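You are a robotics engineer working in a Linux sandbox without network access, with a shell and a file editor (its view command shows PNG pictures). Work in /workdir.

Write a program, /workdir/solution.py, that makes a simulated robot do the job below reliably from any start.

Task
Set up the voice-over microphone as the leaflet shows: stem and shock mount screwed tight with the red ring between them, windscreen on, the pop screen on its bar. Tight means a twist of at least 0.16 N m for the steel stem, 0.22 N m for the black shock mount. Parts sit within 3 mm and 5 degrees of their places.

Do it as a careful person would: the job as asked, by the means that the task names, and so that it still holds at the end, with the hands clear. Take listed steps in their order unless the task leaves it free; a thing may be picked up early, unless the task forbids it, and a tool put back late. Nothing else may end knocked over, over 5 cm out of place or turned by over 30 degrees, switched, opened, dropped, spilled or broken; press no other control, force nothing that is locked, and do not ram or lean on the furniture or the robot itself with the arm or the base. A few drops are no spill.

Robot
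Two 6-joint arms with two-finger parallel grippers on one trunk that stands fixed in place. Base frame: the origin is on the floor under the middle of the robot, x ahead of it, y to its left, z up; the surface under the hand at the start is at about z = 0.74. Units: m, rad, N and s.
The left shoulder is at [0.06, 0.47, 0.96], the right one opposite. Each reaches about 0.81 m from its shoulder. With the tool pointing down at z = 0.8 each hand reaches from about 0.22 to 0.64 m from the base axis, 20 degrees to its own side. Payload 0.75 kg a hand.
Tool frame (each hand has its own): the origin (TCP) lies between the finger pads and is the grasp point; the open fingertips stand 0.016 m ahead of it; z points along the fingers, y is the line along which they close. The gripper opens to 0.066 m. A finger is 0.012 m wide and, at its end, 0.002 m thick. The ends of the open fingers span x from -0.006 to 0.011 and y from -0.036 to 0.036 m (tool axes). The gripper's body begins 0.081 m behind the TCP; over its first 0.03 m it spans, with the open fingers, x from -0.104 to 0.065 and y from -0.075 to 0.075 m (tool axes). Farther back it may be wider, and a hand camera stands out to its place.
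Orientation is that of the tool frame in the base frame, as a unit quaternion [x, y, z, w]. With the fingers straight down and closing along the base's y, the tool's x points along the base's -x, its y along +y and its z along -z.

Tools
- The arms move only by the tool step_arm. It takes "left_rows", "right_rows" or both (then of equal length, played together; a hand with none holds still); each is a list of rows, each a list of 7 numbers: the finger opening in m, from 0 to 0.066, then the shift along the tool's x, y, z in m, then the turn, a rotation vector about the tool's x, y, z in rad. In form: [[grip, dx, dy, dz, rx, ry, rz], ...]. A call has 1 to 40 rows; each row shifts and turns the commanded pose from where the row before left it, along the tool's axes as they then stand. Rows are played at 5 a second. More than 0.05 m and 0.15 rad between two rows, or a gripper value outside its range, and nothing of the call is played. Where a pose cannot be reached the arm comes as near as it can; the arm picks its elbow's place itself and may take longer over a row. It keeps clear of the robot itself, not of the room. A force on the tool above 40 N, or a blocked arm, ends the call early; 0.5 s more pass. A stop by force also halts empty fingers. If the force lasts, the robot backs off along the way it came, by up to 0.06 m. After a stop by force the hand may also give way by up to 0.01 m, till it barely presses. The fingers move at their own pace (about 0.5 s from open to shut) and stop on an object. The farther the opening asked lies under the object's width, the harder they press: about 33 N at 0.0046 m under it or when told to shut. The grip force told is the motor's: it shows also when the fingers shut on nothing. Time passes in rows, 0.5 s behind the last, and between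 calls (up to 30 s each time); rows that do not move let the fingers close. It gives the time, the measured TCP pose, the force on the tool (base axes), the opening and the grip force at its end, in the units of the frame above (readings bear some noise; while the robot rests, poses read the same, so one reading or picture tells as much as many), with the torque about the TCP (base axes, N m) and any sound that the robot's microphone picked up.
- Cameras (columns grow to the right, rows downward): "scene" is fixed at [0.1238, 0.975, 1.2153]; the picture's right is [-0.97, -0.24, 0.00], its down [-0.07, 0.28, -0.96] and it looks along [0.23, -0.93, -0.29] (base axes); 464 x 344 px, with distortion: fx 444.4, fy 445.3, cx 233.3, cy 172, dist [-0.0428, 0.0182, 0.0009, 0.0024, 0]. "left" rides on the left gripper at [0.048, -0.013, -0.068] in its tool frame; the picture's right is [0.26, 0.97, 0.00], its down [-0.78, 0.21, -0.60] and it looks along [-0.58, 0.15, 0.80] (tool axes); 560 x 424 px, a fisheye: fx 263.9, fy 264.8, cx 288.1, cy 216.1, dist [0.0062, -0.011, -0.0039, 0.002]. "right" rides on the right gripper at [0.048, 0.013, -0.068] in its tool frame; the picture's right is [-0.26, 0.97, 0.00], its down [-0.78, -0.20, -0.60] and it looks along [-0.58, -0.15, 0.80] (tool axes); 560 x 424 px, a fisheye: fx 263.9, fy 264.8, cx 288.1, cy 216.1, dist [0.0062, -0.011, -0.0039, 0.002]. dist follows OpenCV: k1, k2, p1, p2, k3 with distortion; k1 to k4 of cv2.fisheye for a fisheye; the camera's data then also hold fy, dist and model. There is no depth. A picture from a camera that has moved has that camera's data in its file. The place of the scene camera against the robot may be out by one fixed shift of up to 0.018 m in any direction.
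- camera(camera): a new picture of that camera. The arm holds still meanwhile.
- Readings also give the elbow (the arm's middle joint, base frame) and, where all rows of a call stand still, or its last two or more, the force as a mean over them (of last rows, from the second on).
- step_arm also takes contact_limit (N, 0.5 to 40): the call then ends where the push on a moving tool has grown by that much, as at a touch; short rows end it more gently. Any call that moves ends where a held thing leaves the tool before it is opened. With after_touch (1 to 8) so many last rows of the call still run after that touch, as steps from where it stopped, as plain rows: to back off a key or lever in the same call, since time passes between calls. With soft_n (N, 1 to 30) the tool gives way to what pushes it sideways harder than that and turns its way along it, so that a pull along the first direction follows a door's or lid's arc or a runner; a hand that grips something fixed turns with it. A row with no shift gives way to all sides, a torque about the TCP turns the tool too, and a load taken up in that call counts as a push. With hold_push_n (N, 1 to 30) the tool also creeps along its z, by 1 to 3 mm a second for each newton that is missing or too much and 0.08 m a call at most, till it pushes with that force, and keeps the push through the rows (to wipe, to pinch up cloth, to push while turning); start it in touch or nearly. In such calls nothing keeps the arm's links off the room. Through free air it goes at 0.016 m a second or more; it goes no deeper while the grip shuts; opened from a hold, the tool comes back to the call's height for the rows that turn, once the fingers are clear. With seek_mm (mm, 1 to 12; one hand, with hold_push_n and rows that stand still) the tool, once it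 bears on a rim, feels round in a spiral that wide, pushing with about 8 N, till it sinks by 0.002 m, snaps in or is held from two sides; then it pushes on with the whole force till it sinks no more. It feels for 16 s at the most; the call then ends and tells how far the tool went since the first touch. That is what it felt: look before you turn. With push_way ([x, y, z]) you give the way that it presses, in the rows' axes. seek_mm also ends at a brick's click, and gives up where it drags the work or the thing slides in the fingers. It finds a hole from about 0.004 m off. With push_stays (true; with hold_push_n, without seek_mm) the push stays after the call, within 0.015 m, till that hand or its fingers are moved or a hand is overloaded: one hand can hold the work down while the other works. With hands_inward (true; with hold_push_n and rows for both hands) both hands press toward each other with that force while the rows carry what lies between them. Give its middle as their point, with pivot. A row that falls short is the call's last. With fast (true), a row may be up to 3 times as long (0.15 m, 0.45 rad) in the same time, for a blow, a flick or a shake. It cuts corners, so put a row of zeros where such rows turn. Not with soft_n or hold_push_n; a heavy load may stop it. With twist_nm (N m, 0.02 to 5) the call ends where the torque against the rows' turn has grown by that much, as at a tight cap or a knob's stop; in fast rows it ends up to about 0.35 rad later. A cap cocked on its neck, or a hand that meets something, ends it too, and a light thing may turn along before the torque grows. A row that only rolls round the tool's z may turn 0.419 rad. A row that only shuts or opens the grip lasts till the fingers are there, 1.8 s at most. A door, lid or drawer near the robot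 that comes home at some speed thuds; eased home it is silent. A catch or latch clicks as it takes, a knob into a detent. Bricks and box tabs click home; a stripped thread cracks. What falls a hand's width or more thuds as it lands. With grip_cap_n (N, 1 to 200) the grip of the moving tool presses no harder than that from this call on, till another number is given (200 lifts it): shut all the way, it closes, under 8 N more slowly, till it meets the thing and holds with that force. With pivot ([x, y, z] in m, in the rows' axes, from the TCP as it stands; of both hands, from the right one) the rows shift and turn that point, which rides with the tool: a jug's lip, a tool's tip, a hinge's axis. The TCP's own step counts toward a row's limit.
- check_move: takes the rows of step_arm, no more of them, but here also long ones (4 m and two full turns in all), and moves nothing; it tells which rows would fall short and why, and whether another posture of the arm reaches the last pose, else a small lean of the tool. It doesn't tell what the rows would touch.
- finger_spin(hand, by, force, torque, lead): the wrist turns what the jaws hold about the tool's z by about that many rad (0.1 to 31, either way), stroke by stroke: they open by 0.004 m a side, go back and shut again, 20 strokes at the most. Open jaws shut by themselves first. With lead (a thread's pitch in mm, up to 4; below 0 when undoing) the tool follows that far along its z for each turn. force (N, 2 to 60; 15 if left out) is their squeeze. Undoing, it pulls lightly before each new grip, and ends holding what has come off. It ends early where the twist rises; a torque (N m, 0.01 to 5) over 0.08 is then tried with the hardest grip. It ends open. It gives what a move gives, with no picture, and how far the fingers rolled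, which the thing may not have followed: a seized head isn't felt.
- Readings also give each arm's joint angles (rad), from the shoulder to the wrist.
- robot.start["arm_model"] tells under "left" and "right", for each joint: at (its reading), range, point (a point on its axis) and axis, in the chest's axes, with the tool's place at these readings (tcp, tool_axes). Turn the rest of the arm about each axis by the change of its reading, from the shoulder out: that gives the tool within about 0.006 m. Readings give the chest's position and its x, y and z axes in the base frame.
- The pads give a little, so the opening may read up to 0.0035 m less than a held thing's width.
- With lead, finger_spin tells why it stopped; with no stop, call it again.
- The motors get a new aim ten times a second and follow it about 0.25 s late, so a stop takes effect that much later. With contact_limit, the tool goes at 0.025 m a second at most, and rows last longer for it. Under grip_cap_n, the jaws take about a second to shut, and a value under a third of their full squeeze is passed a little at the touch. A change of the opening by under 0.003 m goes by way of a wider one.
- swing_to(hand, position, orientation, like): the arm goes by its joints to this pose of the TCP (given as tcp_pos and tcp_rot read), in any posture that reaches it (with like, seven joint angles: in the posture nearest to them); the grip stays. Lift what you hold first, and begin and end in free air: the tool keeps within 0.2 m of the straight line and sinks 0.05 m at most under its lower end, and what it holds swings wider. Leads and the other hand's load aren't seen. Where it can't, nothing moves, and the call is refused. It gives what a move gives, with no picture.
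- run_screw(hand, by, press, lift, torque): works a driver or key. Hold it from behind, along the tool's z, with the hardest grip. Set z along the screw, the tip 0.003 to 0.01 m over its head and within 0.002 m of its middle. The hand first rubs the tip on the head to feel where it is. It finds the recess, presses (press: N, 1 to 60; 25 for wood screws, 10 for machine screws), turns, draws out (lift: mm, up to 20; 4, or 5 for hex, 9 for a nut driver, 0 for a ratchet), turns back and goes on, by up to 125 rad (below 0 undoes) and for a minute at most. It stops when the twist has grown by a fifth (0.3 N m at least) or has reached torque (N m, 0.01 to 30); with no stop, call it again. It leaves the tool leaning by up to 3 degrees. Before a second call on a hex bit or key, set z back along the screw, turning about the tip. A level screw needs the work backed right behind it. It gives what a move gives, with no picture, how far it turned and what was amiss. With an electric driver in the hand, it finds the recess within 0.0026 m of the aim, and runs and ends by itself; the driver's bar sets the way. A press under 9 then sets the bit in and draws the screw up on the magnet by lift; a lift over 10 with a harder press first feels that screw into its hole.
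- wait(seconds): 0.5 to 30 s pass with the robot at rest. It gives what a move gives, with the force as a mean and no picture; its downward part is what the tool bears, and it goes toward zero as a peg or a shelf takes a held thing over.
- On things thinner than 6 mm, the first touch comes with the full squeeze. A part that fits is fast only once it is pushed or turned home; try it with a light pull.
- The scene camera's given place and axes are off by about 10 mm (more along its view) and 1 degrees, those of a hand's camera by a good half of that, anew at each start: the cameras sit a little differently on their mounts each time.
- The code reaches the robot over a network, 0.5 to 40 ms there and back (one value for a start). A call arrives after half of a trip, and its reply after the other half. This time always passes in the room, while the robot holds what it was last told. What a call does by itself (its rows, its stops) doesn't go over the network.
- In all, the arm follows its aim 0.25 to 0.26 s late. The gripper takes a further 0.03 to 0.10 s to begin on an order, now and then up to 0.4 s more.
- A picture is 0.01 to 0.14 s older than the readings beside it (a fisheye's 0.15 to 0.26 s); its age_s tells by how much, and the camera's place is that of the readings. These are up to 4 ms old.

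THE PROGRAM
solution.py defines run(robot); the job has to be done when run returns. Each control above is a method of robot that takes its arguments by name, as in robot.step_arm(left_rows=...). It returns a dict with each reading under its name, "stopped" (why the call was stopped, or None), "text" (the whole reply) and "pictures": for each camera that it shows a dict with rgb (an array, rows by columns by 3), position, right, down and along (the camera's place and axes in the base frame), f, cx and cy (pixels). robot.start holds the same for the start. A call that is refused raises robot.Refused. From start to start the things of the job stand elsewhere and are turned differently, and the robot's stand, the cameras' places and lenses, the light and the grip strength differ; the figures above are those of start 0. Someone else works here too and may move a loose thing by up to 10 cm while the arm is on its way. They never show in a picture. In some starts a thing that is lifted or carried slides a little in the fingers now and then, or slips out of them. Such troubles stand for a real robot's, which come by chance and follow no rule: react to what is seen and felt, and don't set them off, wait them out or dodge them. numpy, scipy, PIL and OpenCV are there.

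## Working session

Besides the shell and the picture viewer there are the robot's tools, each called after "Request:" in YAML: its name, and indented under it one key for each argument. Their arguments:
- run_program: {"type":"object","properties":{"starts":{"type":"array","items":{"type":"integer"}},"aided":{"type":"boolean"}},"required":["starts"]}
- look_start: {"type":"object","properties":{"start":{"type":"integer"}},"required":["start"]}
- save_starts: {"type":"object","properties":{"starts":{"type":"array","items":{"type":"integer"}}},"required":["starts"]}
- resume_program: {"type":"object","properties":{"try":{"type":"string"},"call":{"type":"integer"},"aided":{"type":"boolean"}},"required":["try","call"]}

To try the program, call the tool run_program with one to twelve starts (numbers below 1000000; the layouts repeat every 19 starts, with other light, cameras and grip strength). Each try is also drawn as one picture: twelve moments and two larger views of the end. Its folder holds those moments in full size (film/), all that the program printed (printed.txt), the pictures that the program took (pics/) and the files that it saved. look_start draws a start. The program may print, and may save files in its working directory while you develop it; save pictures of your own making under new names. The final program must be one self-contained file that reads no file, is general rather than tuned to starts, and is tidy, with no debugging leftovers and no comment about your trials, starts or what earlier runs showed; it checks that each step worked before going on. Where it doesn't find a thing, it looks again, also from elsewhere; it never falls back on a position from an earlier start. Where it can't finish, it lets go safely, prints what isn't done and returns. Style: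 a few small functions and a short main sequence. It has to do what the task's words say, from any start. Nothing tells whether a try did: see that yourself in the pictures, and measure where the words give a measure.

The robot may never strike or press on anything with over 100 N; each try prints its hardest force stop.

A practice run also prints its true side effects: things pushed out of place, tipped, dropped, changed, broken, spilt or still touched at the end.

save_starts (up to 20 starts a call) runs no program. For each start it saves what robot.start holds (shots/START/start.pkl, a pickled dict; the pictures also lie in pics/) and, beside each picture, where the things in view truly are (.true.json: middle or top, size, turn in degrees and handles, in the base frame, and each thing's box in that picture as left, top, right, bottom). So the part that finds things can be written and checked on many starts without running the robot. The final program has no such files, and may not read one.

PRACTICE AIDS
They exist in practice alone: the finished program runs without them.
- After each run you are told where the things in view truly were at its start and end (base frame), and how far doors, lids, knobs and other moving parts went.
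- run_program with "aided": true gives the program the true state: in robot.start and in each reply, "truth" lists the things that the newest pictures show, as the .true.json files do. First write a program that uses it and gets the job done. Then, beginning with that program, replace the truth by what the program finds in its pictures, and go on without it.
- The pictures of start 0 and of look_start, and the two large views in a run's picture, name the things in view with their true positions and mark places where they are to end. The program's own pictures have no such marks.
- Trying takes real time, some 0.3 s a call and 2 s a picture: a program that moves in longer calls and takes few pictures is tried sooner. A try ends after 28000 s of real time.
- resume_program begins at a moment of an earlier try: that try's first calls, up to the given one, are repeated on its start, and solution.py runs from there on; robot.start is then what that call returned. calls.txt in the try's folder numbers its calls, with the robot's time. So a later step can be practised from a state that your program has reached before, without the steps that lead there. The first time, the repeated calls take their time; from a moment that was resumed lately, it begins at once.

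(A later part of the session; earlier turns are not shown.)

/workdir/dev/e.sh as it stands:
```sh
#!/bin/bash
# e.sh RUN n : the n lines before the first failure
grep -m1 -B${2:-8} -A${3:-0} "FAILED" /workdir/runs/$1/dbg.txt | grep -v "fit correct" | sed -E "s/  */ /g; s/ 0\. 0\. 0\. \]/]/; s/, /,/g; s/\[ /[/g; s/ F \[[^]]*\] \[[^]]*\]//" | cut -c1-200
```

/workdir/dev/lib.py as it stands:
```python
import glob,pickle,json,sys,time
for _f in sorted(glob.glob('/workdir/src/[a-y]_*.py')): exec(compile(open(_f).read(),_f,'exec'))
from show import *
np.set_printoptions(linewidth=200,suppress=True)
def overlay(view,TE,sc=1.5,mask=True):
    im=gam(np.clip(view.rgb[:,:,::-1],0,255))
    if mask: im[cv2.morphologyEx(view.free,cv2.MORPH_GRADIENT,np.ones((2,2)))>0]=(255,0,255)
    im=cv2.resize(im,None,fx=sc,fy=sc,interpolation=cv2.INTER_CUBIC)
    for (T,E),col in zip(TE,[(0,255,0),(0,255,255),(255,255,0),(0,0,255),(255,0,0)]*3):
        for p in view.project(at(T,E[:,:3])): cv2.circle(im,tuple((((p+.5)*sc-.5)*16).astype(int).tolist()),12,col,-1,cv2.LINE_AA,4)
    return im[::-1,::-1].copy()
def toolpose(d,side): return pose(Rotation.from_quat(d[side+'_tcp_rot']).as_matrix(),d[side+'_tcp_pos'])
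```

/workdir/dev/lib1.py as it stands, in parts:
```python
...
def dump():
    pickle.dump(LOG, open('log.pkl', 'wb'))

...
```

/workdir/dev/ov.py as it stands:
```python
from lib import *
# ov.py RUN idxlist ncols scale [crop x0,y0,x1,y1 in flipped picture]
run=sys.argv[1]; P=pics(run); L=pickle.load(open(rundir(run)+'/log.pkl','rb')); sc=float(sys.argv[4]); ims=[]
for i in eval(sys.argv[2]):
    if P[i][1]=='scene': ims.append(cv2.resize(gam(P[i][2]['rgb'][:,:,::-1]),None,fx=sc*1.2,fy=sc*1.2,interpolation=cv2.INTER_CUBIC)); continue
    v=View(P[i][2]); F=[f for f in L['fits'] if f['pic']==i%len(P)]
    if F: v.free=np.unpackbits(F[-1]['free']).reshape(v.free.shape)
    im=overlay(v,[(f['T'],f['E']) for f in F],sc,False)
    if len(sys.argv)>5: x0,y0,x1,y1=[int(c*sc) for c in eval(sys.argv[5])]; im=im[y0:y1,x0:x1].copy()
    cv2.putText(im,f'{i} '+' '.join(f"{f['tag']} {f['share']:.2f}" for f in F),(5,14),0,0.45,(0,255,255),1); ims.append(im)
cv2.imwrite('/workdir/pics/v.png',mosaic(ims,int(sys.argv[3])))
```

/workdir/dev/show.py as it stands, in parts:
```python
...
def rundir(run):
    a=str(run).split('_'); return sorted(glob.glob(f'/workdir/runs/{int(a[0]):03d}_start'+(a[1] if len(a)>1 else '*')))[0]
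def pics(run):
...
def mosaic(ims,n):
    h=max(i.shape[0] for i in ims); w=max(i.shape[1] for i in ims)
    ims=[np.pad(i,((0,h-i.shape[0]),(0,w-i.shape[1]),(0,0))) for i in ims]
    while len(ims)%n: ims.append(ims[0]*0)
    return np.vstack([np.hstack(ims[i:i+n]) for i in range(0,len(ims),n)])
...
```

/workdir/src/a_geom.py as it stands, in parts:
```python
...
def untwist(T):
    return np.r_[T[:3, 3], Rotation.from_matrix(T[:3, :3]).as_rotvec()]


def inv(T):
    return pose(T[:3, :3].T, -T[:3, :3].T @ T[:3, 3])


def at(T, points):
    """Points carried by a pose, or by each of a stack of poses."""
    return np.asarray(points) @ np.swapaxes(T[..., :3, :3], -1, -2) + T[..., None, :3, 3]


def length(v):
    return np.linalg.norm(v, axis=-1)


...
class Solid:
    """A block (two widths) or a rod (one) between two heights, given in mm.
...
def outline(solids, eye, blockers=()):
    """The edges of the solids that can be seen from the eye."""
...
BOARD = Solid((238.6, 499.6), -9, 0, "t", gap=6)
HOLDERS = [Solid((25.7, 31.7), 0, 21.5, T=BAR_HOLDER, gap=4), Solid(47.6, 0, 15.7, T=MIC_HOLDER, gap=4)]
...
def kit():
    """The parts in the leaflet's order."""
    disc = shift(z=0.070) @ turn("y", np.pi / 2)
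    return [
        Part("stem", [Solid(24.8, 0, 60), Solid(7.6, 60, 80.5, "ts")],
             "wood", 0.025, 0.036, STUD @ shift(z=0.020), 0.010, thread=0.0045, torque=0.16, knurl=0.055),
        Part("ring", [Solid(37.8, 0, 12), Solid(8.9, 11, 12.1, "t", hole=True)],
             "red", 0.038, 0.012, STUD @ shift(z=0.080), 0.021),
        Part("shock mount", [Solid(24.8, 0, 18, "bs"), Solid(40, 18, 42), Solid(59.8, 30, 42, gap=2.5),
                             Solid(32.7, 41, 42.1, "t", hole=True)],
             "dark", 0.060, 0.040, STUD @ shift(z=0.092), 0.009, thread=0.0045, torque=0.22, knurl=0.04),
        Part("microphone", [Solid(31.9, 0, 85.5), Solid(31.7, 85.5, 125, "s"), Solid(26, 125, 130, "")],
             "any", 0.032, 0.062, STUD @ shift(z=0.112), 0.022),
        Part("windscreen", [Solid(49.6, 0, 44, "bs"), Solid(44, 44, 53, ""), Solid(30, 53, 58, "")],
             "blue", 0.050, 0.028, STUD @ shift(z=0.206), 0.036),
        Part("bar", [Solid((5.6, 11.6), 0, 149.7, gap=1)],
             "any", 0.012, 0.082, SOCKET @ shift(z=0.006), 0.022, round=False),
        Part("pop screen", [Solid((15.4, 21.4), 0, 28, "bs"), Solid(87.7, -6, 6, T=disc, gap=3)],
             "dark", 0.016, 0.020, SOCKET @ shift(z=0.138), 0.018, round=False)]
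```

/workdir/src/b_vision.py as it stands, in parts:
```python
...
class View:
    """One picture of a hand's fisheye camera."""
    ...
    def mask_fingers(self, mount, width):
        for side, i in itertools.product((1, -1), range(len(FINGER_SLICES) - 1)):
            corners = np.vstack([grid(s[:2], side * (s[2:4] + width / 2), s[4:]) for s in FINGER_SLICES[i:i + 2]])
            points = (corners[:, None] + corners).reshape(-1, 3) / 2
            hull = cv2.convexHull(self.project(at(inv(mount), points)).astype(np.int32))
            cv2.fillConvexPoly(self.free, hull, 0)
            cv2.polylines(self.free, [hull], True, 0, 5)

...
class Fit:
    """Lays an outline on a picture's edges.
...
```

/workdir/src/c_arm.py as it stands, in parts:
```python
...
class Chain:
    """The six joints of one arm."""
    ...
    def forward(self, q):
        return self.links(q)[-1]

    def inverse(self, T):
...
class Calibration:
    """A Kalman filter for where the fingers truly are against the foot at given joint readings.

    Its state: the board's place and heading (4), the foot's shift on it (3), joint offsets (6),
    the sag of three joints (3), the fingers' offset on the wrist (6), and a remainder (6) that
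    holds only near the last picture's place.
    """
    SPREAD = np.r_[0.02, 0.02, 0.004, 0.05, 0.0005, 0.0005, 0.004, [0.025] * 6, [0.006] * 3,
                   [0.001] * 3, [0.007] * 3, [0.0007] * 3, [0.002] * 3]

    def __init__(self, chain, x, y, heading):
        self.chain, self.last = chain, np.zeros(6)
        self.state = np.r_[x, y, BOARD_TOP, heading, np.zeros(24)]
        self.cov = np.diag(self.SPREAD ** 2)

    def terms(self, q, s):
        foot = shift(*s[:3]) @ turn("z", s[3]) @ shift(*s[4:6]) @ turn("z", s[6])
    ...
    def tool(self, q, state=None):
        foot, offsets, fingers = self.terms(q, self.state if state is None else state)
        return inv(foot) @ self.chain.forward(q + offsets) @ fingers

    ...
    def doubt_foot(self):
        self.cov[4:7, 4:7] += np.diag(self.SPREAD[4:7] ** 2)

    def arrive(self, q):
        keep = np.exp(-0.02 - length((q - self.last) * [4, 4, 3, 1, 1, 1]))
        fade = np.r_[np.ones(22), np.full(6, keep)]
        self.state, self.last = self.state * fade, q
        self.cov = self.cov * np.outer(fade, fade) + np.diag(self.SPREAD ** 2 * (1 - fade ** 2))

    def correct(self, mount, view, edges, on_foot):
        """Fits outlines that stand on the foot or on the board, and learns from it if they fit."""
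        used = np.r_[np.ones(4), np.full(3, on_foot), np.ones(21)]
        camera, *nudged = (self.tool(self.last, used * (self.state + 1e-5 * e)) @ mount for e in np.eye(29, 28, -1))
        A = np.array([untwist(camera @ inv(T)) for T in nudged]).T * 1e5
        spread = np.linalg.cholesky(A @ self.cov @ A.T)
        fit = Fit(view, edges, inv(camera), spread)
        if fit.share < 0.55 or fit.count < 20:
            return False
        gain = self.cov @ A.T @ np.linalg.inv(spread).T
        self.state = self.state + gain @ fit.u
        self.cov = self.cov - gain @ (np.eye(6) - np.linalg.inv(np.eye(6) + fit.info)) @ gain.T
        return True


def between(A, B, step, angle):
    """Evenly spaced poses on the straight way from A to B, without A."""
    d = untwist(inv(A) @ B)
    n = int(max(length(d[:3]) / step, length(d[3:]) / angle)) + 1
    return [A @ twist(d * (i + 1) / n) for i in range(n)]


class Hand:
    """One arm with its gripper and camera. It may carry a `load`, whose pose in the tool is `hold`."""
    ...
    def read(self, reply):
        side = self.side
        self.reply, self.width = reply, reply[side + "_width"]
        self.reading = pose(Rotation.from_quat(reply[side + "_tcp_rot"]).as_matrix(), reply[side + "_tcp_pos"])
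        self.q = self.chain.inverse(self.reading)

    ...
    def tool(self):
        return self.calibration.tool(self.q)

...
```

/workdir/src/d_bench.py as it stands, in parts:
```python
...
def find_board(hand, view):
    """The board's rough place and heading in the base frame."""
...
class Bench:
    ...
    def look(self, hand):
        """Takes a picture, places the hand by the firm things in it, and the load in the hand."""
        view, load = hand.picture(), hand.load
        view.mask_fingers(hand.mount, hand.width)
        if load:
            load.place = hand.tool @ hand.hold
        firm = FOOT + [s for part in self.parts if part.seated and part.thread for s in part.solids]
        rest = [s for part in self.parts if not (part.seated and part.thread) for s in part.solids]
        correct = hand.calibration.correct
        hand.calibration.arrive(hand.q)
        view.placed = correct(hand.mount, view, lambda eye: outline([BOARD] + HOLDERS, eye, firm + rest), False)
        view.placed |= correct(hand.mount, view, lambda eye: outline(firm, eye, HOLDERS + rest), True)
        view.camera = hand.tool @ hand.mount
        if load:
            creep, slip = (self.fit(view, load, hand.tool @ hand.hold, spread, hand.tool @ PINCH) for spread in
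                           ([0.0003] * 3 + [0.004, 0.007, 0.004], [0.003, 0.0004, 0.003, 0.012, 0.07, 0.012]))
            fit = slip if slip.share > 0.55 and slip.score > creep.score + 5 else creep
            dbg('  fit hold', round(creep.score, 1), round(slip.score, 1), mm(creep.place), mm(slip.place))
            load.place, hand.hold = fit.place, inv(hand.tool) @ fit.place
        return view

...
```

```bash
cd /workdir && grep "fit correct\|find_mount" runs/016_start33/dbg.txt | head -34 | sed -E "s/  */ /g" | cut -c1-120; cd dev; python3 ov.py 16_33 "[8,9,12,17]" 2 1.4
```

```text
[9 p1 10s] fit find_mount: share 0.99 n 200 |u| 1.0 d [-0.4 -1. 0.3 -1.2 4.1 -9.1]
[9 p1 10s] fit find_mount: share 0.99 n 200 |u| 1.1 d [-0.1 -1. -0.1 -1.8 5.8 -9.8]
[11 p2 12s] fit correct: share 0.92 n 299 |u| 3.3 d [ 1.8 -5.4 -8.3 -55.7 -54.9 9.5]
[11 p2 12s] fit correct: share 0.90 n 123 |u| 1.5 d [0. 0.9 0.8 1. 1.5 0.2]
[14 p3 15s] fit correct: share 0.90 n 320 |u| 2.1 d [-3.1 4.9 1.8 9.9 -1.9 4.7]
[14 p3 15s] fit correct: share 0.98 n 326 |u| 1.3 d [-0.2 -0.5 -0. 0.3 0.5 -0.9]
[17 p4 18s] fit correct: share 0.91 n 232 |u| 1.1 d [ 0.6 0.7 0. -0.8 -0.5 0.5]
[17 p4 18s] fit correct: share 0.99 n 348 |u| 0.9 d [-0.3 -0. 0.3 -0. 0.6 0.4]
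[20 p5 20s] fit correct: share 0.95 n 239 |u| 0.8 d [-0.3 0.2 -0. -0.2 -0.7 -0.5]
[20 p5 20s] fit correct: share 0.97 n 268 |u| 0.4 d [ 0. -0.1 -0. -0.1 0.4 -0. ]
[28 p7 31s] fit find_mount: share 0.96 n 200 |u| 0.9 d [-0.1 -0.1 0. -2.9 -8.2 5.4]
[28 p7 31s] fit find_mount: share 0.97 n 200 |u| 0.8 d [-0.1 -0.1 0.1 -3.4 -7.6 5. ]
[30 p8 33s] fit correct: share 1.00 n 171 |u| 0.5 d [-1.3 -9.6 -1.4 -7.8 2.6 4.3]
[30 p8 33s] fit correct: share 0.99 n 286 |u| 1.0 d [ 0.2 0.5 0.2 -3. 0.2 -2.9]
[33 p9 36s] fit correct: share 0.66 n 241 |u| 2.3 d [ 1.3 3.5 -0.1 10.8 -5.7 -3.7]
[33 p9 36s] fit correct: share 0.49 n 321 |u| 1.9 d [-0.3 -0.3 -0.6 -1.2 -1. -0.3]
[36 p10 38s] fit correct: share 0.59 n 186 |u| 4.0 d [-5.1 2.2 -2.1 10.4 6.1 -1.9]
[36 p10 38s] fit correct: share 0.64 n 348 |u| 3.6 d [-1.2 2.3 1.1 0.7 0.2 1.8]
[39 p11 40s] fit correct: share 0.80 n 214 |u| 2.9 d [-2.7 1. -2. 5.4 2.1 1.2]
[39 p11 40s] fit correct: share 0.98 n 260 |u| 4.7 d [-0.4 2.3 -0.2 -1.3 -1.1 -0.8]
[42 p12 46s] fit correct: share 0.99 n 113 |u| 3.3 d [ 3.8 2.1 4. -4.1 -15.1 15.6]
[42 p12 46s] fit correct: share 0.99 n 248 |u| 2.3 d [-0.2 0.4 -0.5 -2. -5.5 -0.3]
[45 p13 49s] fit correct: share 0.97 n 101 |u| 0.9 d [-0.3 -0.1 0.3 0.3 -0.3 -1. ]
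[45 p13 49s] fit correct: share 0.97 n 185 |u| 1.4 d [-0.1 -0.1 -0.2 -0.6 -1.8 0.1]
[48 p14 52s] fit correct: share 0.96 n 50 |u| 0.6 d [ 0.1 -0. 0.4 -0.5 -0.5 0.1]
[48 p14 52s] fit correct: share 0.98 n 97 |u| 1.0 d [-0.1 -0. -0.1 -0.4 -1.5 0.3]
[51 p15 54s] fit correct: share 1.00 n 51 |u| 0.9 d [ 0.2 -0. -0. -0. -0.3 -0.1]
[51 p15 54s] fit correct: share 0.00 n 0 |u| 0.0 d [0. 0. 0. 0. 0. 0.]
[54 p16 57s] fit correct: share 1.00 n 55 |u| 0.7 d [ 0. -0. 0.3 -0.1 -0.4 -0.8]
[54 p16 57s] fit correct: share 1.00 n 74 |u| 0.2 d [ 0. 0. 0. -0.1 0.1 0.1]
[57 p17 62s] fit correct: share 0.58 n 130 |u| 2.2 d [ 2. 0.6 -1.1 3.2 0.1 1.4]
[57 p17 62s] fit correct: share 0.22 n 87 |u| 0.8 d [-0.1 -0.1 -0.1 0.2 -0.5 0.2]
[77 p18 82s] fit correct: share 0.49 n 135 |u| 1.0 d [ 0.1 -0.2 -0.1 1.6 0.6 -0.9]
[77 p18 82s] fit correct: share 0.25 n 76 |u| 0.1 d [ 0. 0. 0. 0.1 0.1 -0.2]
```

View /workdir/pics/v.png

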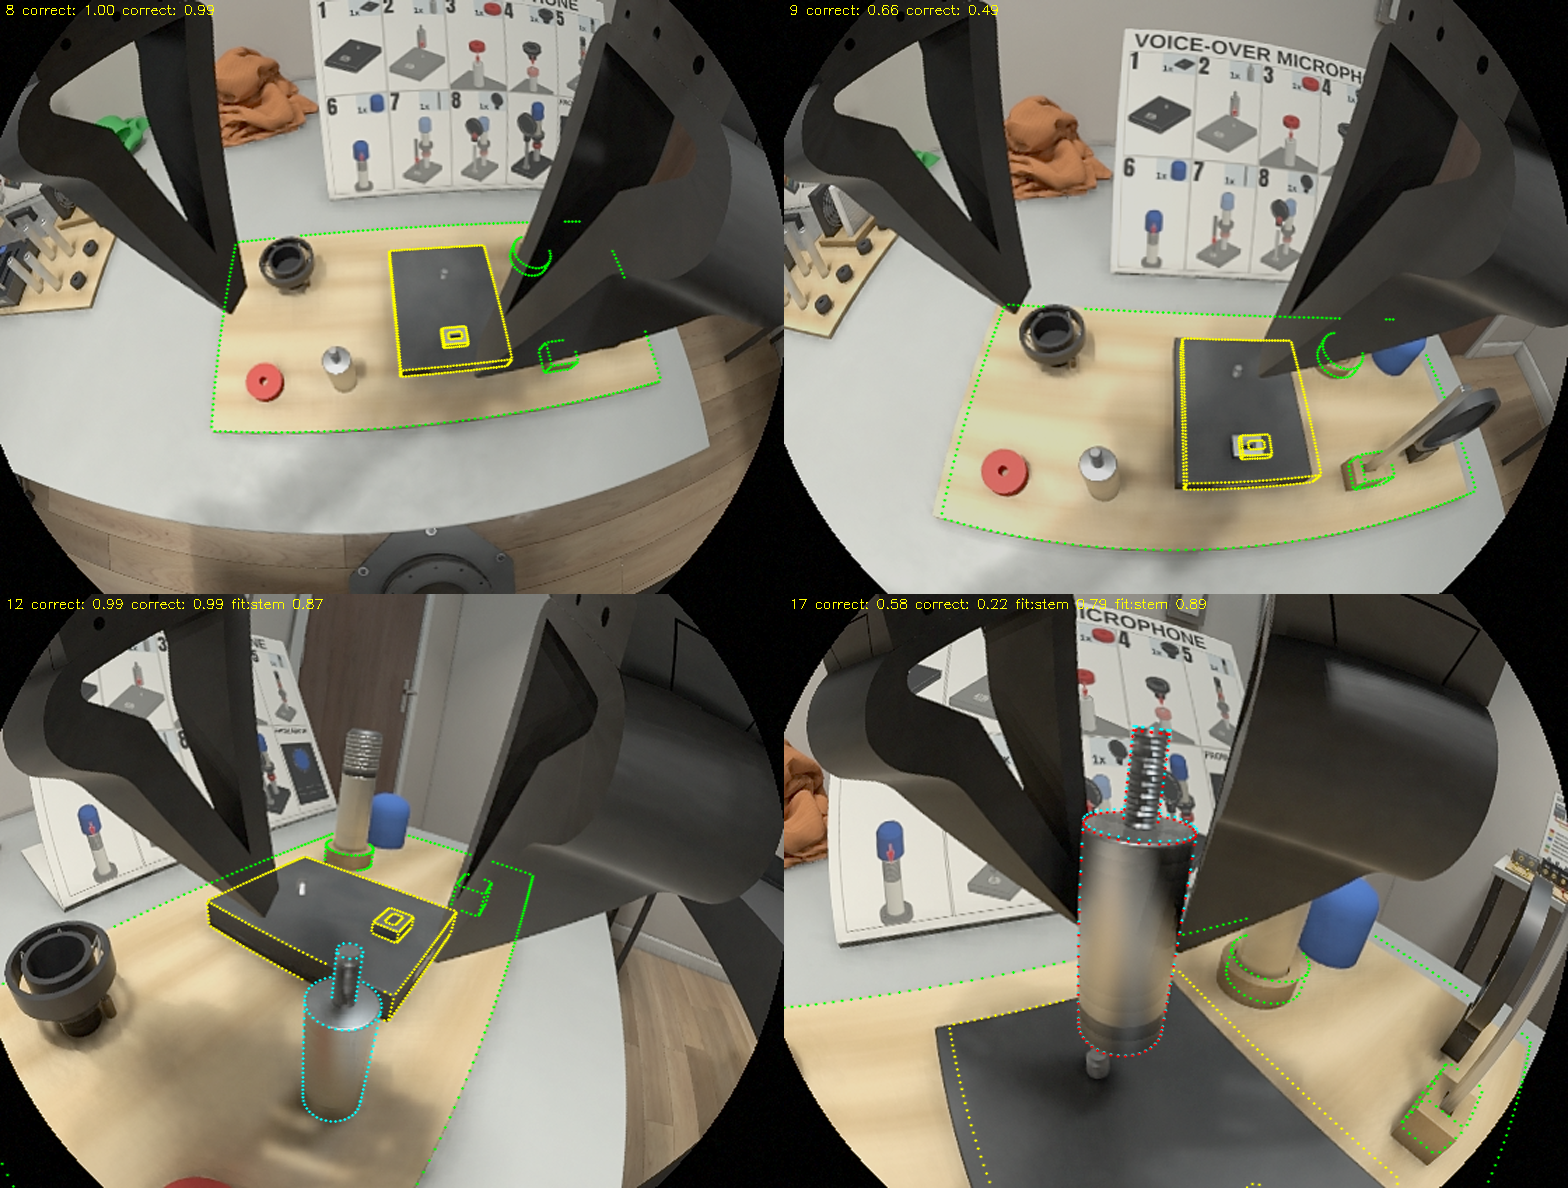

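```bash
cd /workdir/dev && cat > resid.py <<'E'
from lib import *
from scipy.optimize import least_squares
def data(run):
    f=f'/tmp/res_{run}.pkl'
    if os.path.exists(f): return pickle.load(open(f,'rb'))
    P=pics(run); L=pickle.load(open(rundir(run)+'/log.pkl','rb')); start=pickle.load(open('../shots/1/start.pkl','rb'))
    cams=[i for i,c in enumerate(L['calls']) if c[0]=='camera']; out=[]; mount={}
    for i,ci in enumerate(cams):
        side=P[i][1]; F=[f for f in L['fits'] if f['pic']==i]
        M=[f for f in F if f['tag'].startswith('find_mount')]
        if M: mount[side]=inv(M[-1]['T'])
        F=[f for f in F if f['tag'].startswith('correct')]
        if not F: continue
        v=View(P[i][2]); v.free=np.unpackbits(F[-1]['free']).reshape(v.free.shape)
        D=inv(F[1]['guess'])@F[0]['T'] if F[0]['share']>.55 else inv(F[1]['guess'])@F[0]['guess']
        E0=F[0]['E']; E=np.vstack([np.c_[at(D,E0[:,:3]),E0[:,3:]],F[1]['E']])
        fit=Fit(v,lambda eye:E,F[1]['T'],np.diag([.005]*3+[.015]*3))
        ch=Chain(start,side); qs=[ch.inverse(toolpose(c[2],side)) for c in L['calls'][:ci] if side+'_tcp_rot' in c[2]]
        out.append(dict(i=i,side=side,q=qs[-1],cam=inv(F[1]['T']@fit.change),info=fit.info,share=fit.share,n=fit.count,mount=mount[side],sh=ch.shoulder,sign=ch.sign,w=L['calls'][ci-1][2][side+'_width'],F=L['calls'][ci-1][2][side+'_force']))
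    pickle.dump(out,open(f,'wb')); return out
if __name__=='__main__':
  for run in sys.argv[1:]:
    D=data(run); start=pickle.load(open('../shots/1/start.pkl','rb'))
    for side in ('left','right'):
        d=[x for x in D if x['side']==side and x['share']>.75]; ch=Chain(start,side)
        T=ch.forward(d[0]['q'])@d[0]['mount']@inv(d[0]['cam']); C=Calibration(ch,T[0,3],T[1,3],0); s0=C.state.copy(); sp=np.array([.005]*3+[.015]*3)
        def err(s,x): return untwist(x['cam']@inv(C.tool(x['q'],np.r_[s,np.zeros(6)])@x['mount']))
        W=[np.linalg.cholesky(np.linalg.inv(np.linalg.inv((x['info']+np.eye(6))/np.outer(sp,sp))+np.diag([.0005]*3+[.002]*3)**2)).T for x in d]
        r=least_squares(lambda s:np.r_[np.concatenate([w@err(s,x) for w,x in zip(W,d)]),(s-s0[:22])/C.SPREAD[:22]],s0[:22],loss='soft_l1')
        print(run,side,'offs',(r.x[7:]*1e3).round())
        for w,x in zip(W,d):
            T=C.tool(x['q'],np.r_[r.x,np.zeros(6)]); e=(x['cam']@inv(x['mount'])-T)[:3,3]
            if len(sys.argv)==2 or length(w@err(r.x,x))>5: print('  ',x['i'],round(x['share'],2),x['n'],x['q'].round(2),(e*1e3).round(1),(err(r.x,x)[3:]*1e3).round(),round(length(w@err(r.x,x)),1))
E
python3 resid.py 16_33
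```

```text
16_33 left offs [  9.   2.   0.  -0.   1. 100.   1.   0.  -4.   2.   1.  -1.   3.  -5.  -2.]
   8 0.99 455 [0.85 0.56 0.86 0.04 1.8  0.42] [ 0.6 -1.2  0.6] [ 4.  1. -1.] 1.8
   9 0.98 565 [ 0.8   0.45  1.19 -0.07  1.33  0.45] [0.2 0.3 1. ] [2. 4. 2.] 2.8
   10 1.0 538 [ 0.59  0.49  1.13 -0.04  1.34  0.23] [1.4 0.7 0.2] [-2.  6.  1.] 2.2
   11 0.99 472 [0.53 0.38 1.28 0.   1.48 0.16] [-0.2  0.2 -0.4] [-2. -0.  1.] 0.7
   12 0.99 362 [ 0.57  0.45  1.72  0.58  0.68 -1.25] [-0.2 -0.1  0.2] [ 1. -1.  0.] 0.7
   13 0.97 287 [ 0.58  0.49  1.78  0.66  0.58 -1.35] [-0.  -0.3  0. ] [-0. -0.  2.] 0.8
   14 0.97 147 [ 0.6   0.59  1.74  0.72  0.51 -1.4 ] [ 0.3 -0.4 -0. ] [ 0.  1. -1.] 1.0
   15 1.0 54 [ 0.6   0.59  1.74  0.72  0.51 -1.41] [-0.3 -0.3 -0.5] [-1. -2.  0.] 0.4
   16 1.0 129 [ 0.6   0.51  1.73  0.63  0.59 -1.29] [-0.3 -0.5 -0.1] [ 5. -1.  3.] 1.3
   17 0.98 212 [ 0.75  0.89  0.96  0.03  0.76 -0.16] [ 0.2 -0.1  0.1] [-0. -1. -0.] 0.9
   18 1.0 209 [ 0.74  0.89  0.94  0.05  0.75 -0.17] [-0.  -0.1 -0. ] [-1. -0. -2.] 0.9
   19 0.99 203 [ 0.75  0.9   0.93  0.03  0.75 -0.16] [ 0.1  0.1 -0.1] [-0.  0. -1.] 0.5
   20 0.98 209 [ 0.75  0.86  1.03  0.05  0.65 -0.18] [ 0.1 -0.1 -0.2] [ 0.  1. -0.] 0.5
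   21 0.99 201 [ 0.74  0.86  1.03  0.07  0.62 -0.21] [-0.1  0.  -0.2] [ 0.  1. -1.] 0.7
   22 0.98 204 [ 0.74  0.86  1.04  0.07  0.62 -0.2 ] [-0.2 -0.  -0.1] [-0. -2.  0.] 0.7
   23 0.99 204 [ 0.74  0.86  1.04  0.07  0.62 -0.21] [-0.2  0.1  0.1] [-1. -2.  1.] 0.9
   24 0.98 203 [ 0.74  0.85  1.04  0.05  0.62 -0.18] [-0.1  0.2 -0. ] [-1. -1. -1.] 0.8
16_33 right offs [-26.  -2.  -9.  76.  16. -11.  -0.   0.   4.  -0.  -0.  -0.   1.   1.  -1.]
   2 0.91 422 [0.73 0.31 1.25 0.03 1.66 0.29] [-0.9  0.9 -0.9] [-2. -5.  0.] 1.3
   3 0.94 645 [ 0.89  0.61  0.95 -0.18  1.44  0.62] [0.1 0.2 0.6] [-1.  1. -1.] 1.0
   4 0.96 579 [ 0.68  0.56  1.03 -0.15  1.38  0.43] [-0.4 -0.3 -0.5] [ 2. -0. -0.] 1.0
   5 0.96 510 [ 0.63  0.45  1.19 -0.07  1.51  0.35] [ 1.  -0.6 -0. ] [1. 3. 1.] 1.1
```

```bash
cd /workdir/dev && python3 resid.py 16_29 16_30 16_31 16_35 16_37 15_20 15_25 15_28 11_3 11_4 | cut -c1-150 | awk '/offs/{n=0; print; next} n++<2'
```

```text
16_29 left offs [ -5.  -7.   8.   5. -60. -44.   6.   2.   3.   1.  -1.  -0.  -3.  -1.   2.]
16_29 right offs [  6. -10.  -1.  -5.  24.  42.   2.   2.  -3.   0.  -1.  -3.  -8.  -1.   2.]
   4 0.94 455 [ 0.45  0.64  0.86 -0.    1.62  0.15] [ 0.1 -0.7  0.5] [ -2.   2. -11.] 5.6
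   5 0.94 467 [ 0.42  0.25  1.49 -0.01  1.39  0.11] [-0.8  0.   0.6] [ -3.   2. -10.] 5.1
16_30 left offs [-13. -10.   6.  41.  37.  -1.  -1.   0.  -0.   0.   0.  -0.   0.   1.   0.]
16_30 right offs [  8.   3.  -3. -39. -44. -31.   3.  -0.   5.   1.   0.  -2.   1.  -3.  -2.]
   59 0.94 269 [ 0.52  0.43  1.66  0.04  1.1  -0.22] [0.3 1.  2.2] [ 2.  2. -3.] 5.8
16_31 left offs [  9.  -5.   6. -14.  17.  54.  -2.   2.   2.   0.   0.  -0.  -1.   2.  -2.]
16_31 right offs [  6. -12.  -3. -18. -27. -33.   6.  -7.   1.   1.  -0.  -4.  -2.  -2.  -2.]
   2 0.93 616 [0.73 0.32 1.24 0.03 1.66 0.29] [1.9 1.8 0.6] [ -3.   5. -12.] 6.5
   3 0.91 614 [0.77 0.29 1.43 0.01 1.46 0.55] [0.1 1.7 0.3] [ -2.   0. -11.] 5.5
16_35 left offs [ -4.  -9.  11.   8. -32. -31.  -1.   2.   1.   0.   0.  -0.  -0.  -3.   2.]
16_35 right offs [ 24.  14. -15. -74. -31.  69.  -3.  -1.  -5.   1.  -1.  -0.  -1.  -6.   2.]
16_37 left offs [  4.   7.   3. -33. -31. -35.  -1.   1.  -1.   2.  -0.  -2.   1.  -5.   2.]
16_37 right offs [ 14.   9.  -8. -27.  -4.  36.  -1.   3.  -7.   2.   0.  -0.   3.  -7.   2.]
   2 0.94 468 [0.73 0.31 1.25 0.03 1.66 0.29] [-3.1  4.4 -0.5] [ -0.   1. -17.] 8.7
   3 0.94 631 [ 0.78  0.41  1.27 -0.05  1.31  0.51] [-2.2  1.9  0.4] [  0.   4. -16.] 8.2
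15_20 left offs [ 12.   3.   2. -42.  -1. -11.   2.  -4.   3.   1.   0.  -1.   1.  -4.   1.]
   52 0.98 242 [ 0.92  0.82  0.83  0.03  1.49 -1.39] [ 0.7 -1.6 -0.4] [  4.   7. -11.] 5.5
   53 0.98 246 [ 0.92  0.82  0.83  0.03  1.49 -1.39] [-1.5 -1.5 -0. ] [  0.  -1. -11.] 6.1
15_20 right offs [  7.   3.  -6. -40.   7. -33.  -1.  -1.  -0.   0.   0.  -0.   1.   3.  -2.]
15_25 left offs [-12.  -6.   1.  50. -12.  27.   1.   0.  -0.   0.   0.  -0.  -1.   6.  -1.]
15_25 right offs [  6.  -5.  -1. -12. -18.  19.   2.   2.  -4.   1.  -0.  -2.  -1.  -3.   1.]
15_28 left offs [ 24.   3.   4. -81.   6.   7.  -0.   2.   6.   1.   0.  -0.  -3.   0.  -1.]
   7 0.97 501 [0.84 0.56 0.86 0.04 1.8  0.41] [-2.6 -5.4  0.1] [16. -8.  1.] 5.4
   66 0.95 194 [ 0.65  0.81  0.93  0.55  1.06 -1.03] [-1.7 -3.1  0.7] [10. -6.  7.] 6.2
15_28 right offs [  8.   5.  -6. -17.  24.  38.   0.   0.   2.   1.   0.  -1.   3.  -4.   2.]
   2 0.96 357 [0.73 0.32 1.25 0.03 1.66 0.29] [0.6 4.3 1.6] [-3.  5. -4.] 6.4
   3 0.95 568 [0.85 0.62 0.9  0.07 1.67 0.64] [0.7 3.7 1.2] [-4.  6. -4.] 5.6Traceback (most recent call last):
  File "/workdir/dev/resid.py", line 23, in <module>
    D=data(run); start=pickle.load(open('../shots/1/start.pkl','rb'))
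  File "/workdir/dev/resid.py", line 15, in data
    D=inv(F[1]['guess'])@F[0]['T'] if F[0]['share']>.55 else inv(F[1]['guess'])@F[0]['guess']
          ~^^^
IndexError: list index out of range
```

```bash
cd /workdir/dev && python3 - <<'E'
import os,cv2
ims=[]
for run,i in (('16_35',12),('16_29',49),('16_29',81),('16_31',62)):
    os.system(f'python3 ov.py {run} [{i}] 1 1.5'); ims.append(cv2.imread('../pics/v.png'))
from show import mosaic
cv2.imwrite('../pics/v.png',mosaic(ims,2))
E
```

```text
(no output)
```

View /workdir/pics/v.png

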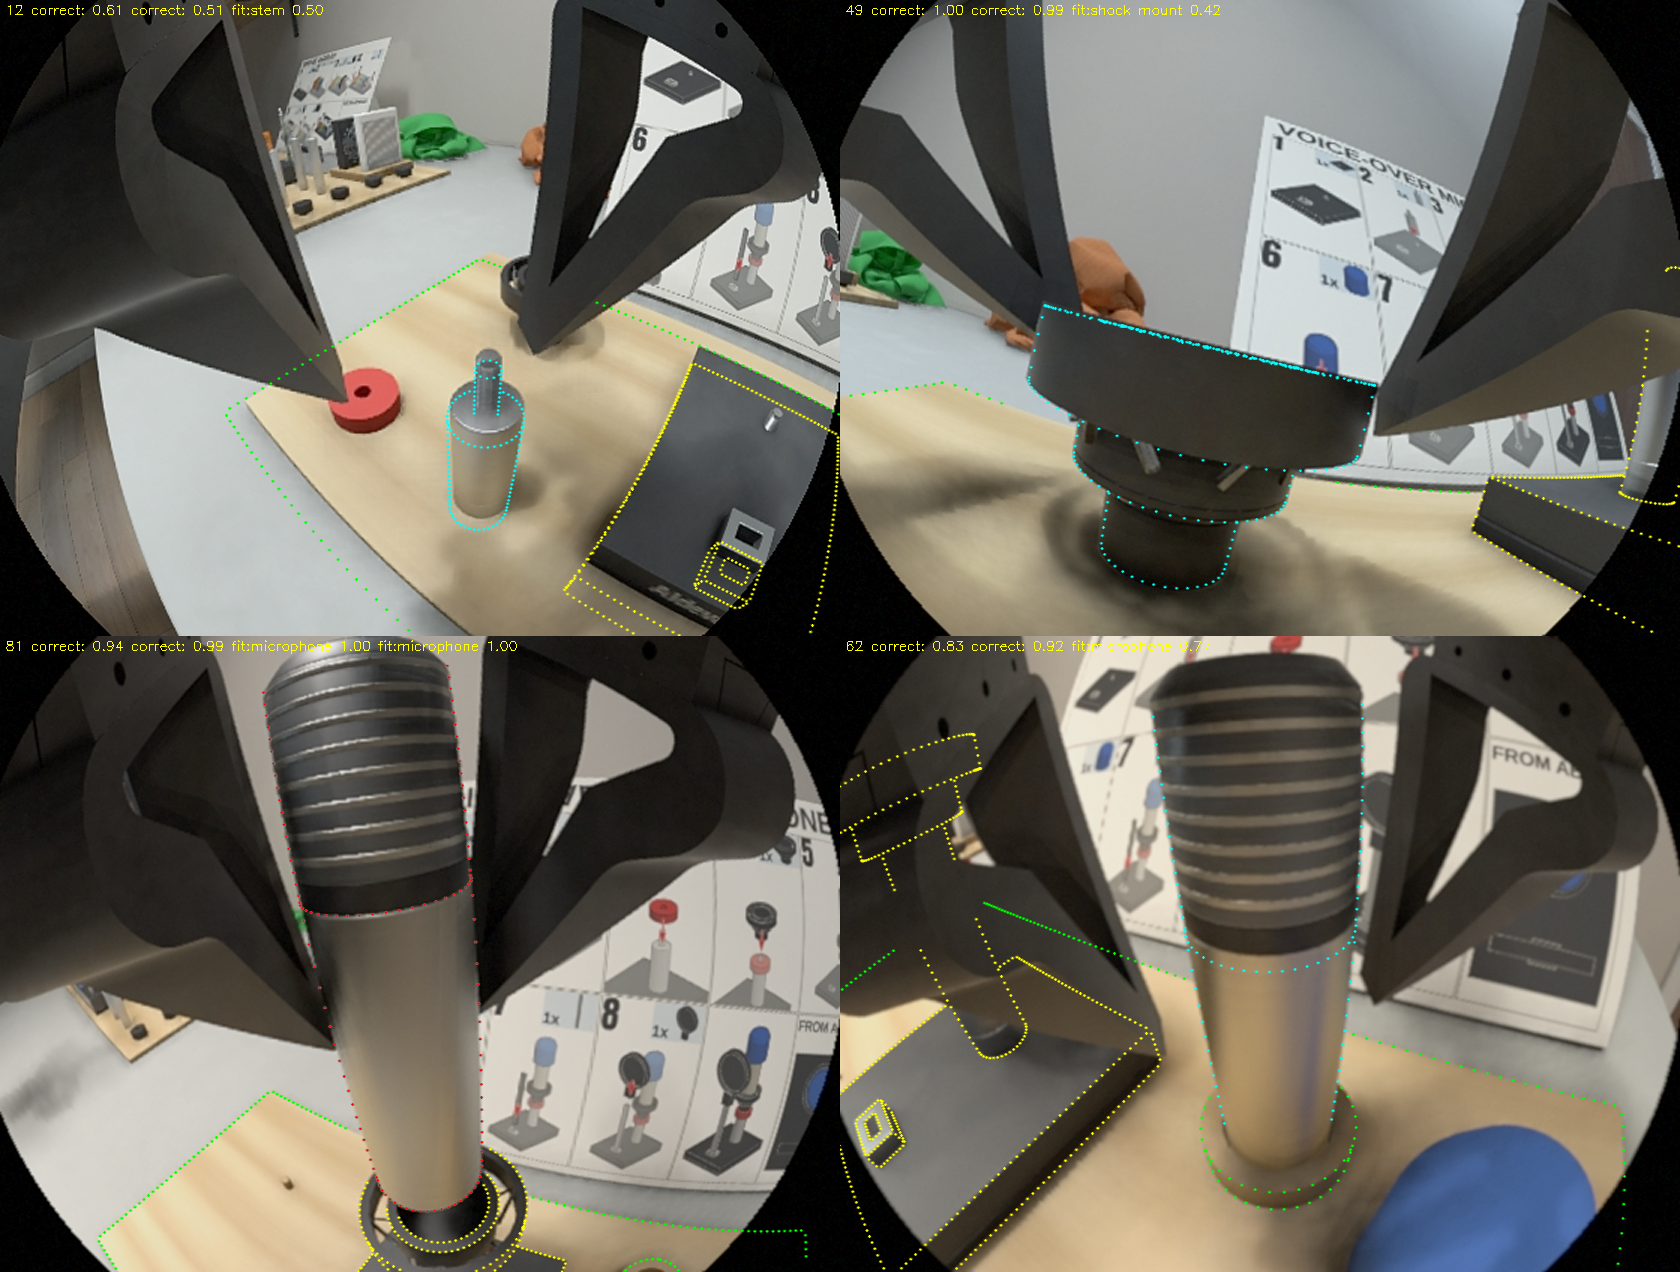

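```bash
cd /workdir && python3 - <<'E'
s=open('src/c_arm.py').read()
s=s.replace('''    SPREAD = np.r_[0.02, 0.02, 0.004, 0.05, 0.0005, 0.0005, 0.004, [0.025] * 6, [0.006] * 3,
                   [0.001] * 3, [0.007] * 3, [0.0007] * 3, [0.002] * 3]''','''    SPREAD = np.r_[0.03, 0.03, 0.004, 0.05, 0.0005, 0.0005, 0.004, [0.02] * 3, [0.05] * 3, [0.006] * 3,
                   0.001, 0.001, 0.002, [0.007] * 3, [0.0007] * 3, [0.002] * 3]''')
a=s.index("        spread = np.linalg.cholesky(A"); b=s.index("def between")
s=s[:a]+'''        spread, fit = np.linalg.cholesky(A @ self.cov @ A.T), None
        for doubt in (1, 2.5, 6):
            wider = Fit(view, edges, inv(camera), spread * doubt)
            if not fit or wider.share > fit.share + 0.1:
                fit, cov = wider, self.cov * doubt ** 2
            if fit.share > 0.85 or fit.count < 60:
                break
        if fit.share < 0.7 or fit.count < 20:
            return False
        gain = cov @ A.T @ np.linalg.inv(fit.spread).T
        self.state = self.state + gain @ fit.u
        self.cov = cov - gain @ (np.eye(6) - np.linalg.inv(np.eye(6) + fit.info)) @ gain.T
        return True


'''+s[b:]
s=s.replace('''        self.cov[4:7, 4:7] += np.diag(self.SPREAD[4:7] ** 2)''','''        """Allows for the foot, and the board under it, having been nudged."""
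        self.cov[:7, :7] += np.diag(np.r_[0.0002, 0.0002, 0, 0.0005, self.SPREAD[4:7]] ** 2)''')
open('src/c_arm.py','w').write(s)
s=open('src/a_geom.py').read()
s=s.replace('Solid(31.9, 0, 85.5), Solid(31.7, 85.5, 125, "s")','Solid(31.9, 0, 88), Solid(31.7, 88, 125, "s")')
open('src/a_geom.py','w').write(s)
s=open('src/d_bench.py').read()
s=s.replace('''        view.placed = correct(hand.mount, view, lambda eye: outline([BOARD] + HOLDERS, eye, firm + rest), False)
        view.placed |= correct(hand.mount, view, lambda eye: outline(firm, eye, HOLDERS + rest), True)
''','''        view.placed = correct(hand.mount, view, lambda eye: outline(firm, eye, HOLDERS + rest), True)
        view.placed |= correct(hand.mount, view, lambda eye: outline([BOARD] + HOLDERS, eye, firm + rest), False)
''')
open('src/d_bench.py','w').write(s)
E
cd dev; cat > recal.py <<'E'
from lib import *
import lib
fits=[]; f0=Fit.__init__
def f1(s,*a): f0(s,*a); fits.append(s)
Fit.__init__=f1
for run in sys.argv[1:]:
    P=pics(run); L=pickle.load(open(rundir(run)+'/log.pkl','rb')); r=type('R',(),{})(); r.start=pickle.load(open('../shots/1/start.pkl','rb'))
    H={s:Hand(r,s) for s in ('left','right')}; cams=[i for i,c in enumerate(L['calls']) if c[0]=='camera']; out=[]
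    for i,ci in enumerate(cams):
        h=H[P[i][1]]; h.read(L['calls'][ci-1][2]); F=[f for f in L['fits'] if f['pic']==i]; v=View(P[i][2])
        M=[f for f in F if f['tag'].startswith('find_mount')]
        if M: h.mount=inv(M[-1]['T']); v.mask_fingers(h.mount,h.width); h.calibration=Calibration(h.chain,*find_board(h,v))
        F=[f for f in F if f['tag'].startswith('correct')]
        if not F: continue
        v.mask_fingers(h.mount,h.width); h.calibration.arrive(h.q); fits.clear(); T0=h.tool
        ok=[h.calibration.correct(h.mount,v,lambda eye:f['E'],o) for f,o in ((F[1],True),(F[0],False))]
        if len(fits)>2 or not any(ok) or length((h.tool-T0)[:3,3])>.003: out.append(f"{i}:{''.join(str(int(o)) for o in ok)} d{length((h.tool-T0)[:3,3])*1e3:.0f} "+','.join(f'{f.share:.2f}/{f.count}' for f in fits))
    print(run,' | '.join(out))
E
python3 recal.py 16_33 16_35 16_29 16_37 15_28 16_31
```

```text
16_33 2:11 d30 0.52/239,0.93/120,0.92/300 | 3:11 d6 0.98/326,0.90/320 | 4:11 d3 0.99/348,0.91/230 | 8:11 d11 0.99/284,1.00/170 | 9:11 d3 0.98/323,0.99/240 | 10:11 d4 1.00/348,0.99/190
16_35 2:11 d21 0.98/265,0.94/297 | 3:11 d8 0.75/316,0.99/317,0.93/298 | 4:11 d5 1.00/306,0.90/186 | 8:11 d18 0.96/299,0.98/234 | 12:11 d4 0.97/204,1.00/86
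16_29 2:11 d8 0.98/310,0.90/239 | 3:11 d5 0.99/324,0.92/297 | 4:11 d1 1.00/280,0.85/175,0.85/174,0.84/174 | 8:11 d23 0.97/190,1.00/158 | 38:11 d0 0.90/114,0.76/78,0.75/79,0.97/80 | 54:11 d0 0.98/264,0.85/86,0.88/86,0.87/86 | 57:00 d0 0.00/0,1.00/17 | 59:11 d2 0.90/88,0.82/98,0.93/98 | 79:11 d0 0.98/122,0.82/65,0.83/65,0.86/65 | 89:11 d1 0.85/156,0.85/157,0.83/157,1.00/60 | 92:11 d1 0.83/144,0.83/144,0.83/145,1.00/58
16_37 2:11 d8 0.97/173,0.93/294 | 3:11 d5 0.98/328,0.91/302 | 8:11 d16 0.93/291,0.99/199 | 14:11 d1 0.81/171,0.83/171,0.84/170,0.95/38 | 19:11 d0 1.00/98,0.81/67,0.96/67 | 40:11 d3 0.88/420,0.94/113 | 45:11 d0 0.83/191,0.84/190,0.79/188,0.97/73 | 47:11 d0 0.81/140,0.80/140,0.79/140,0.94/115 | 48:11 d0 0.84/150,0.84/149,0.81/149,0.94/128 | 77:11 d1 1.00/315,0.83/127,0.93/127 | 86:11 d1 0.81/176,0.82/176,0.83/176,1.00/61 | 88:11 d1 0.81/158,0.82/158,0.82/158,1.00/57 | 99:11 d3 0.97/461,0.98/144 | 107:11 d1 0.81/232,0.81/232,0.81/232,0.97/204 | 108:11 d0 0.83/236,0.83/236,0.88/237,0.95/213
15_28 2:11 d12 1.00/66,0.95/289 | 3:11 d6 0.98/279,0.93/287 | 7:11 d31 1.00/285,0.99/217 | 9:11 d5 1.00/203,1.00/155 | 10:11 d3 0.97/213,0.99/152 | 66:11 d2 0.81/102,0.93/99,0.91/96 | 69:11 d4 0.97/401,0.84/90,0.85/91,0.96/89 | 78:11 d0 0.82/131,0.83/131,0.83/131,1.00/52 | 87:00 d0 0.00/0,1.00/19
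16_31 2:11 d18 1.00/320,0.88/296 | 4:11 d5 0.99/277,0.75/179,0.75/179,0.75/179 | 8:11 d11 1.00/257,1.00/229 | 9:11 d8 0.98/323,0.98/252 | 14:11 d0 0.78/141,0.74/142,0.73/142,0.92/48 | 15:11 d0 0.79/141,0.82/141,0.74/141,0.98/47 | 16:11 d0 0.82/187,0.87/187,0.88/187,0.98/56 | 27:11 d1 0.84/172,0.98/173,0.93/148 | 36:00 d0 0.00/0,0.94/17 | 46:11 d0 0.84/79,0.83/78,0.84/79,0.89/79 | 61:11 d1 0.95/233,0.84/80,0.88/80,0.88/80 | 62:11 d0 0.92/133,0.85/73,0.84/73,0.85/73 | 74:11 d1 0.84/203,0.84/204,0.85/204,0.92/103 | 77:11 d1 0.81/195,0.80/195,0.80/195,0.94/95
```

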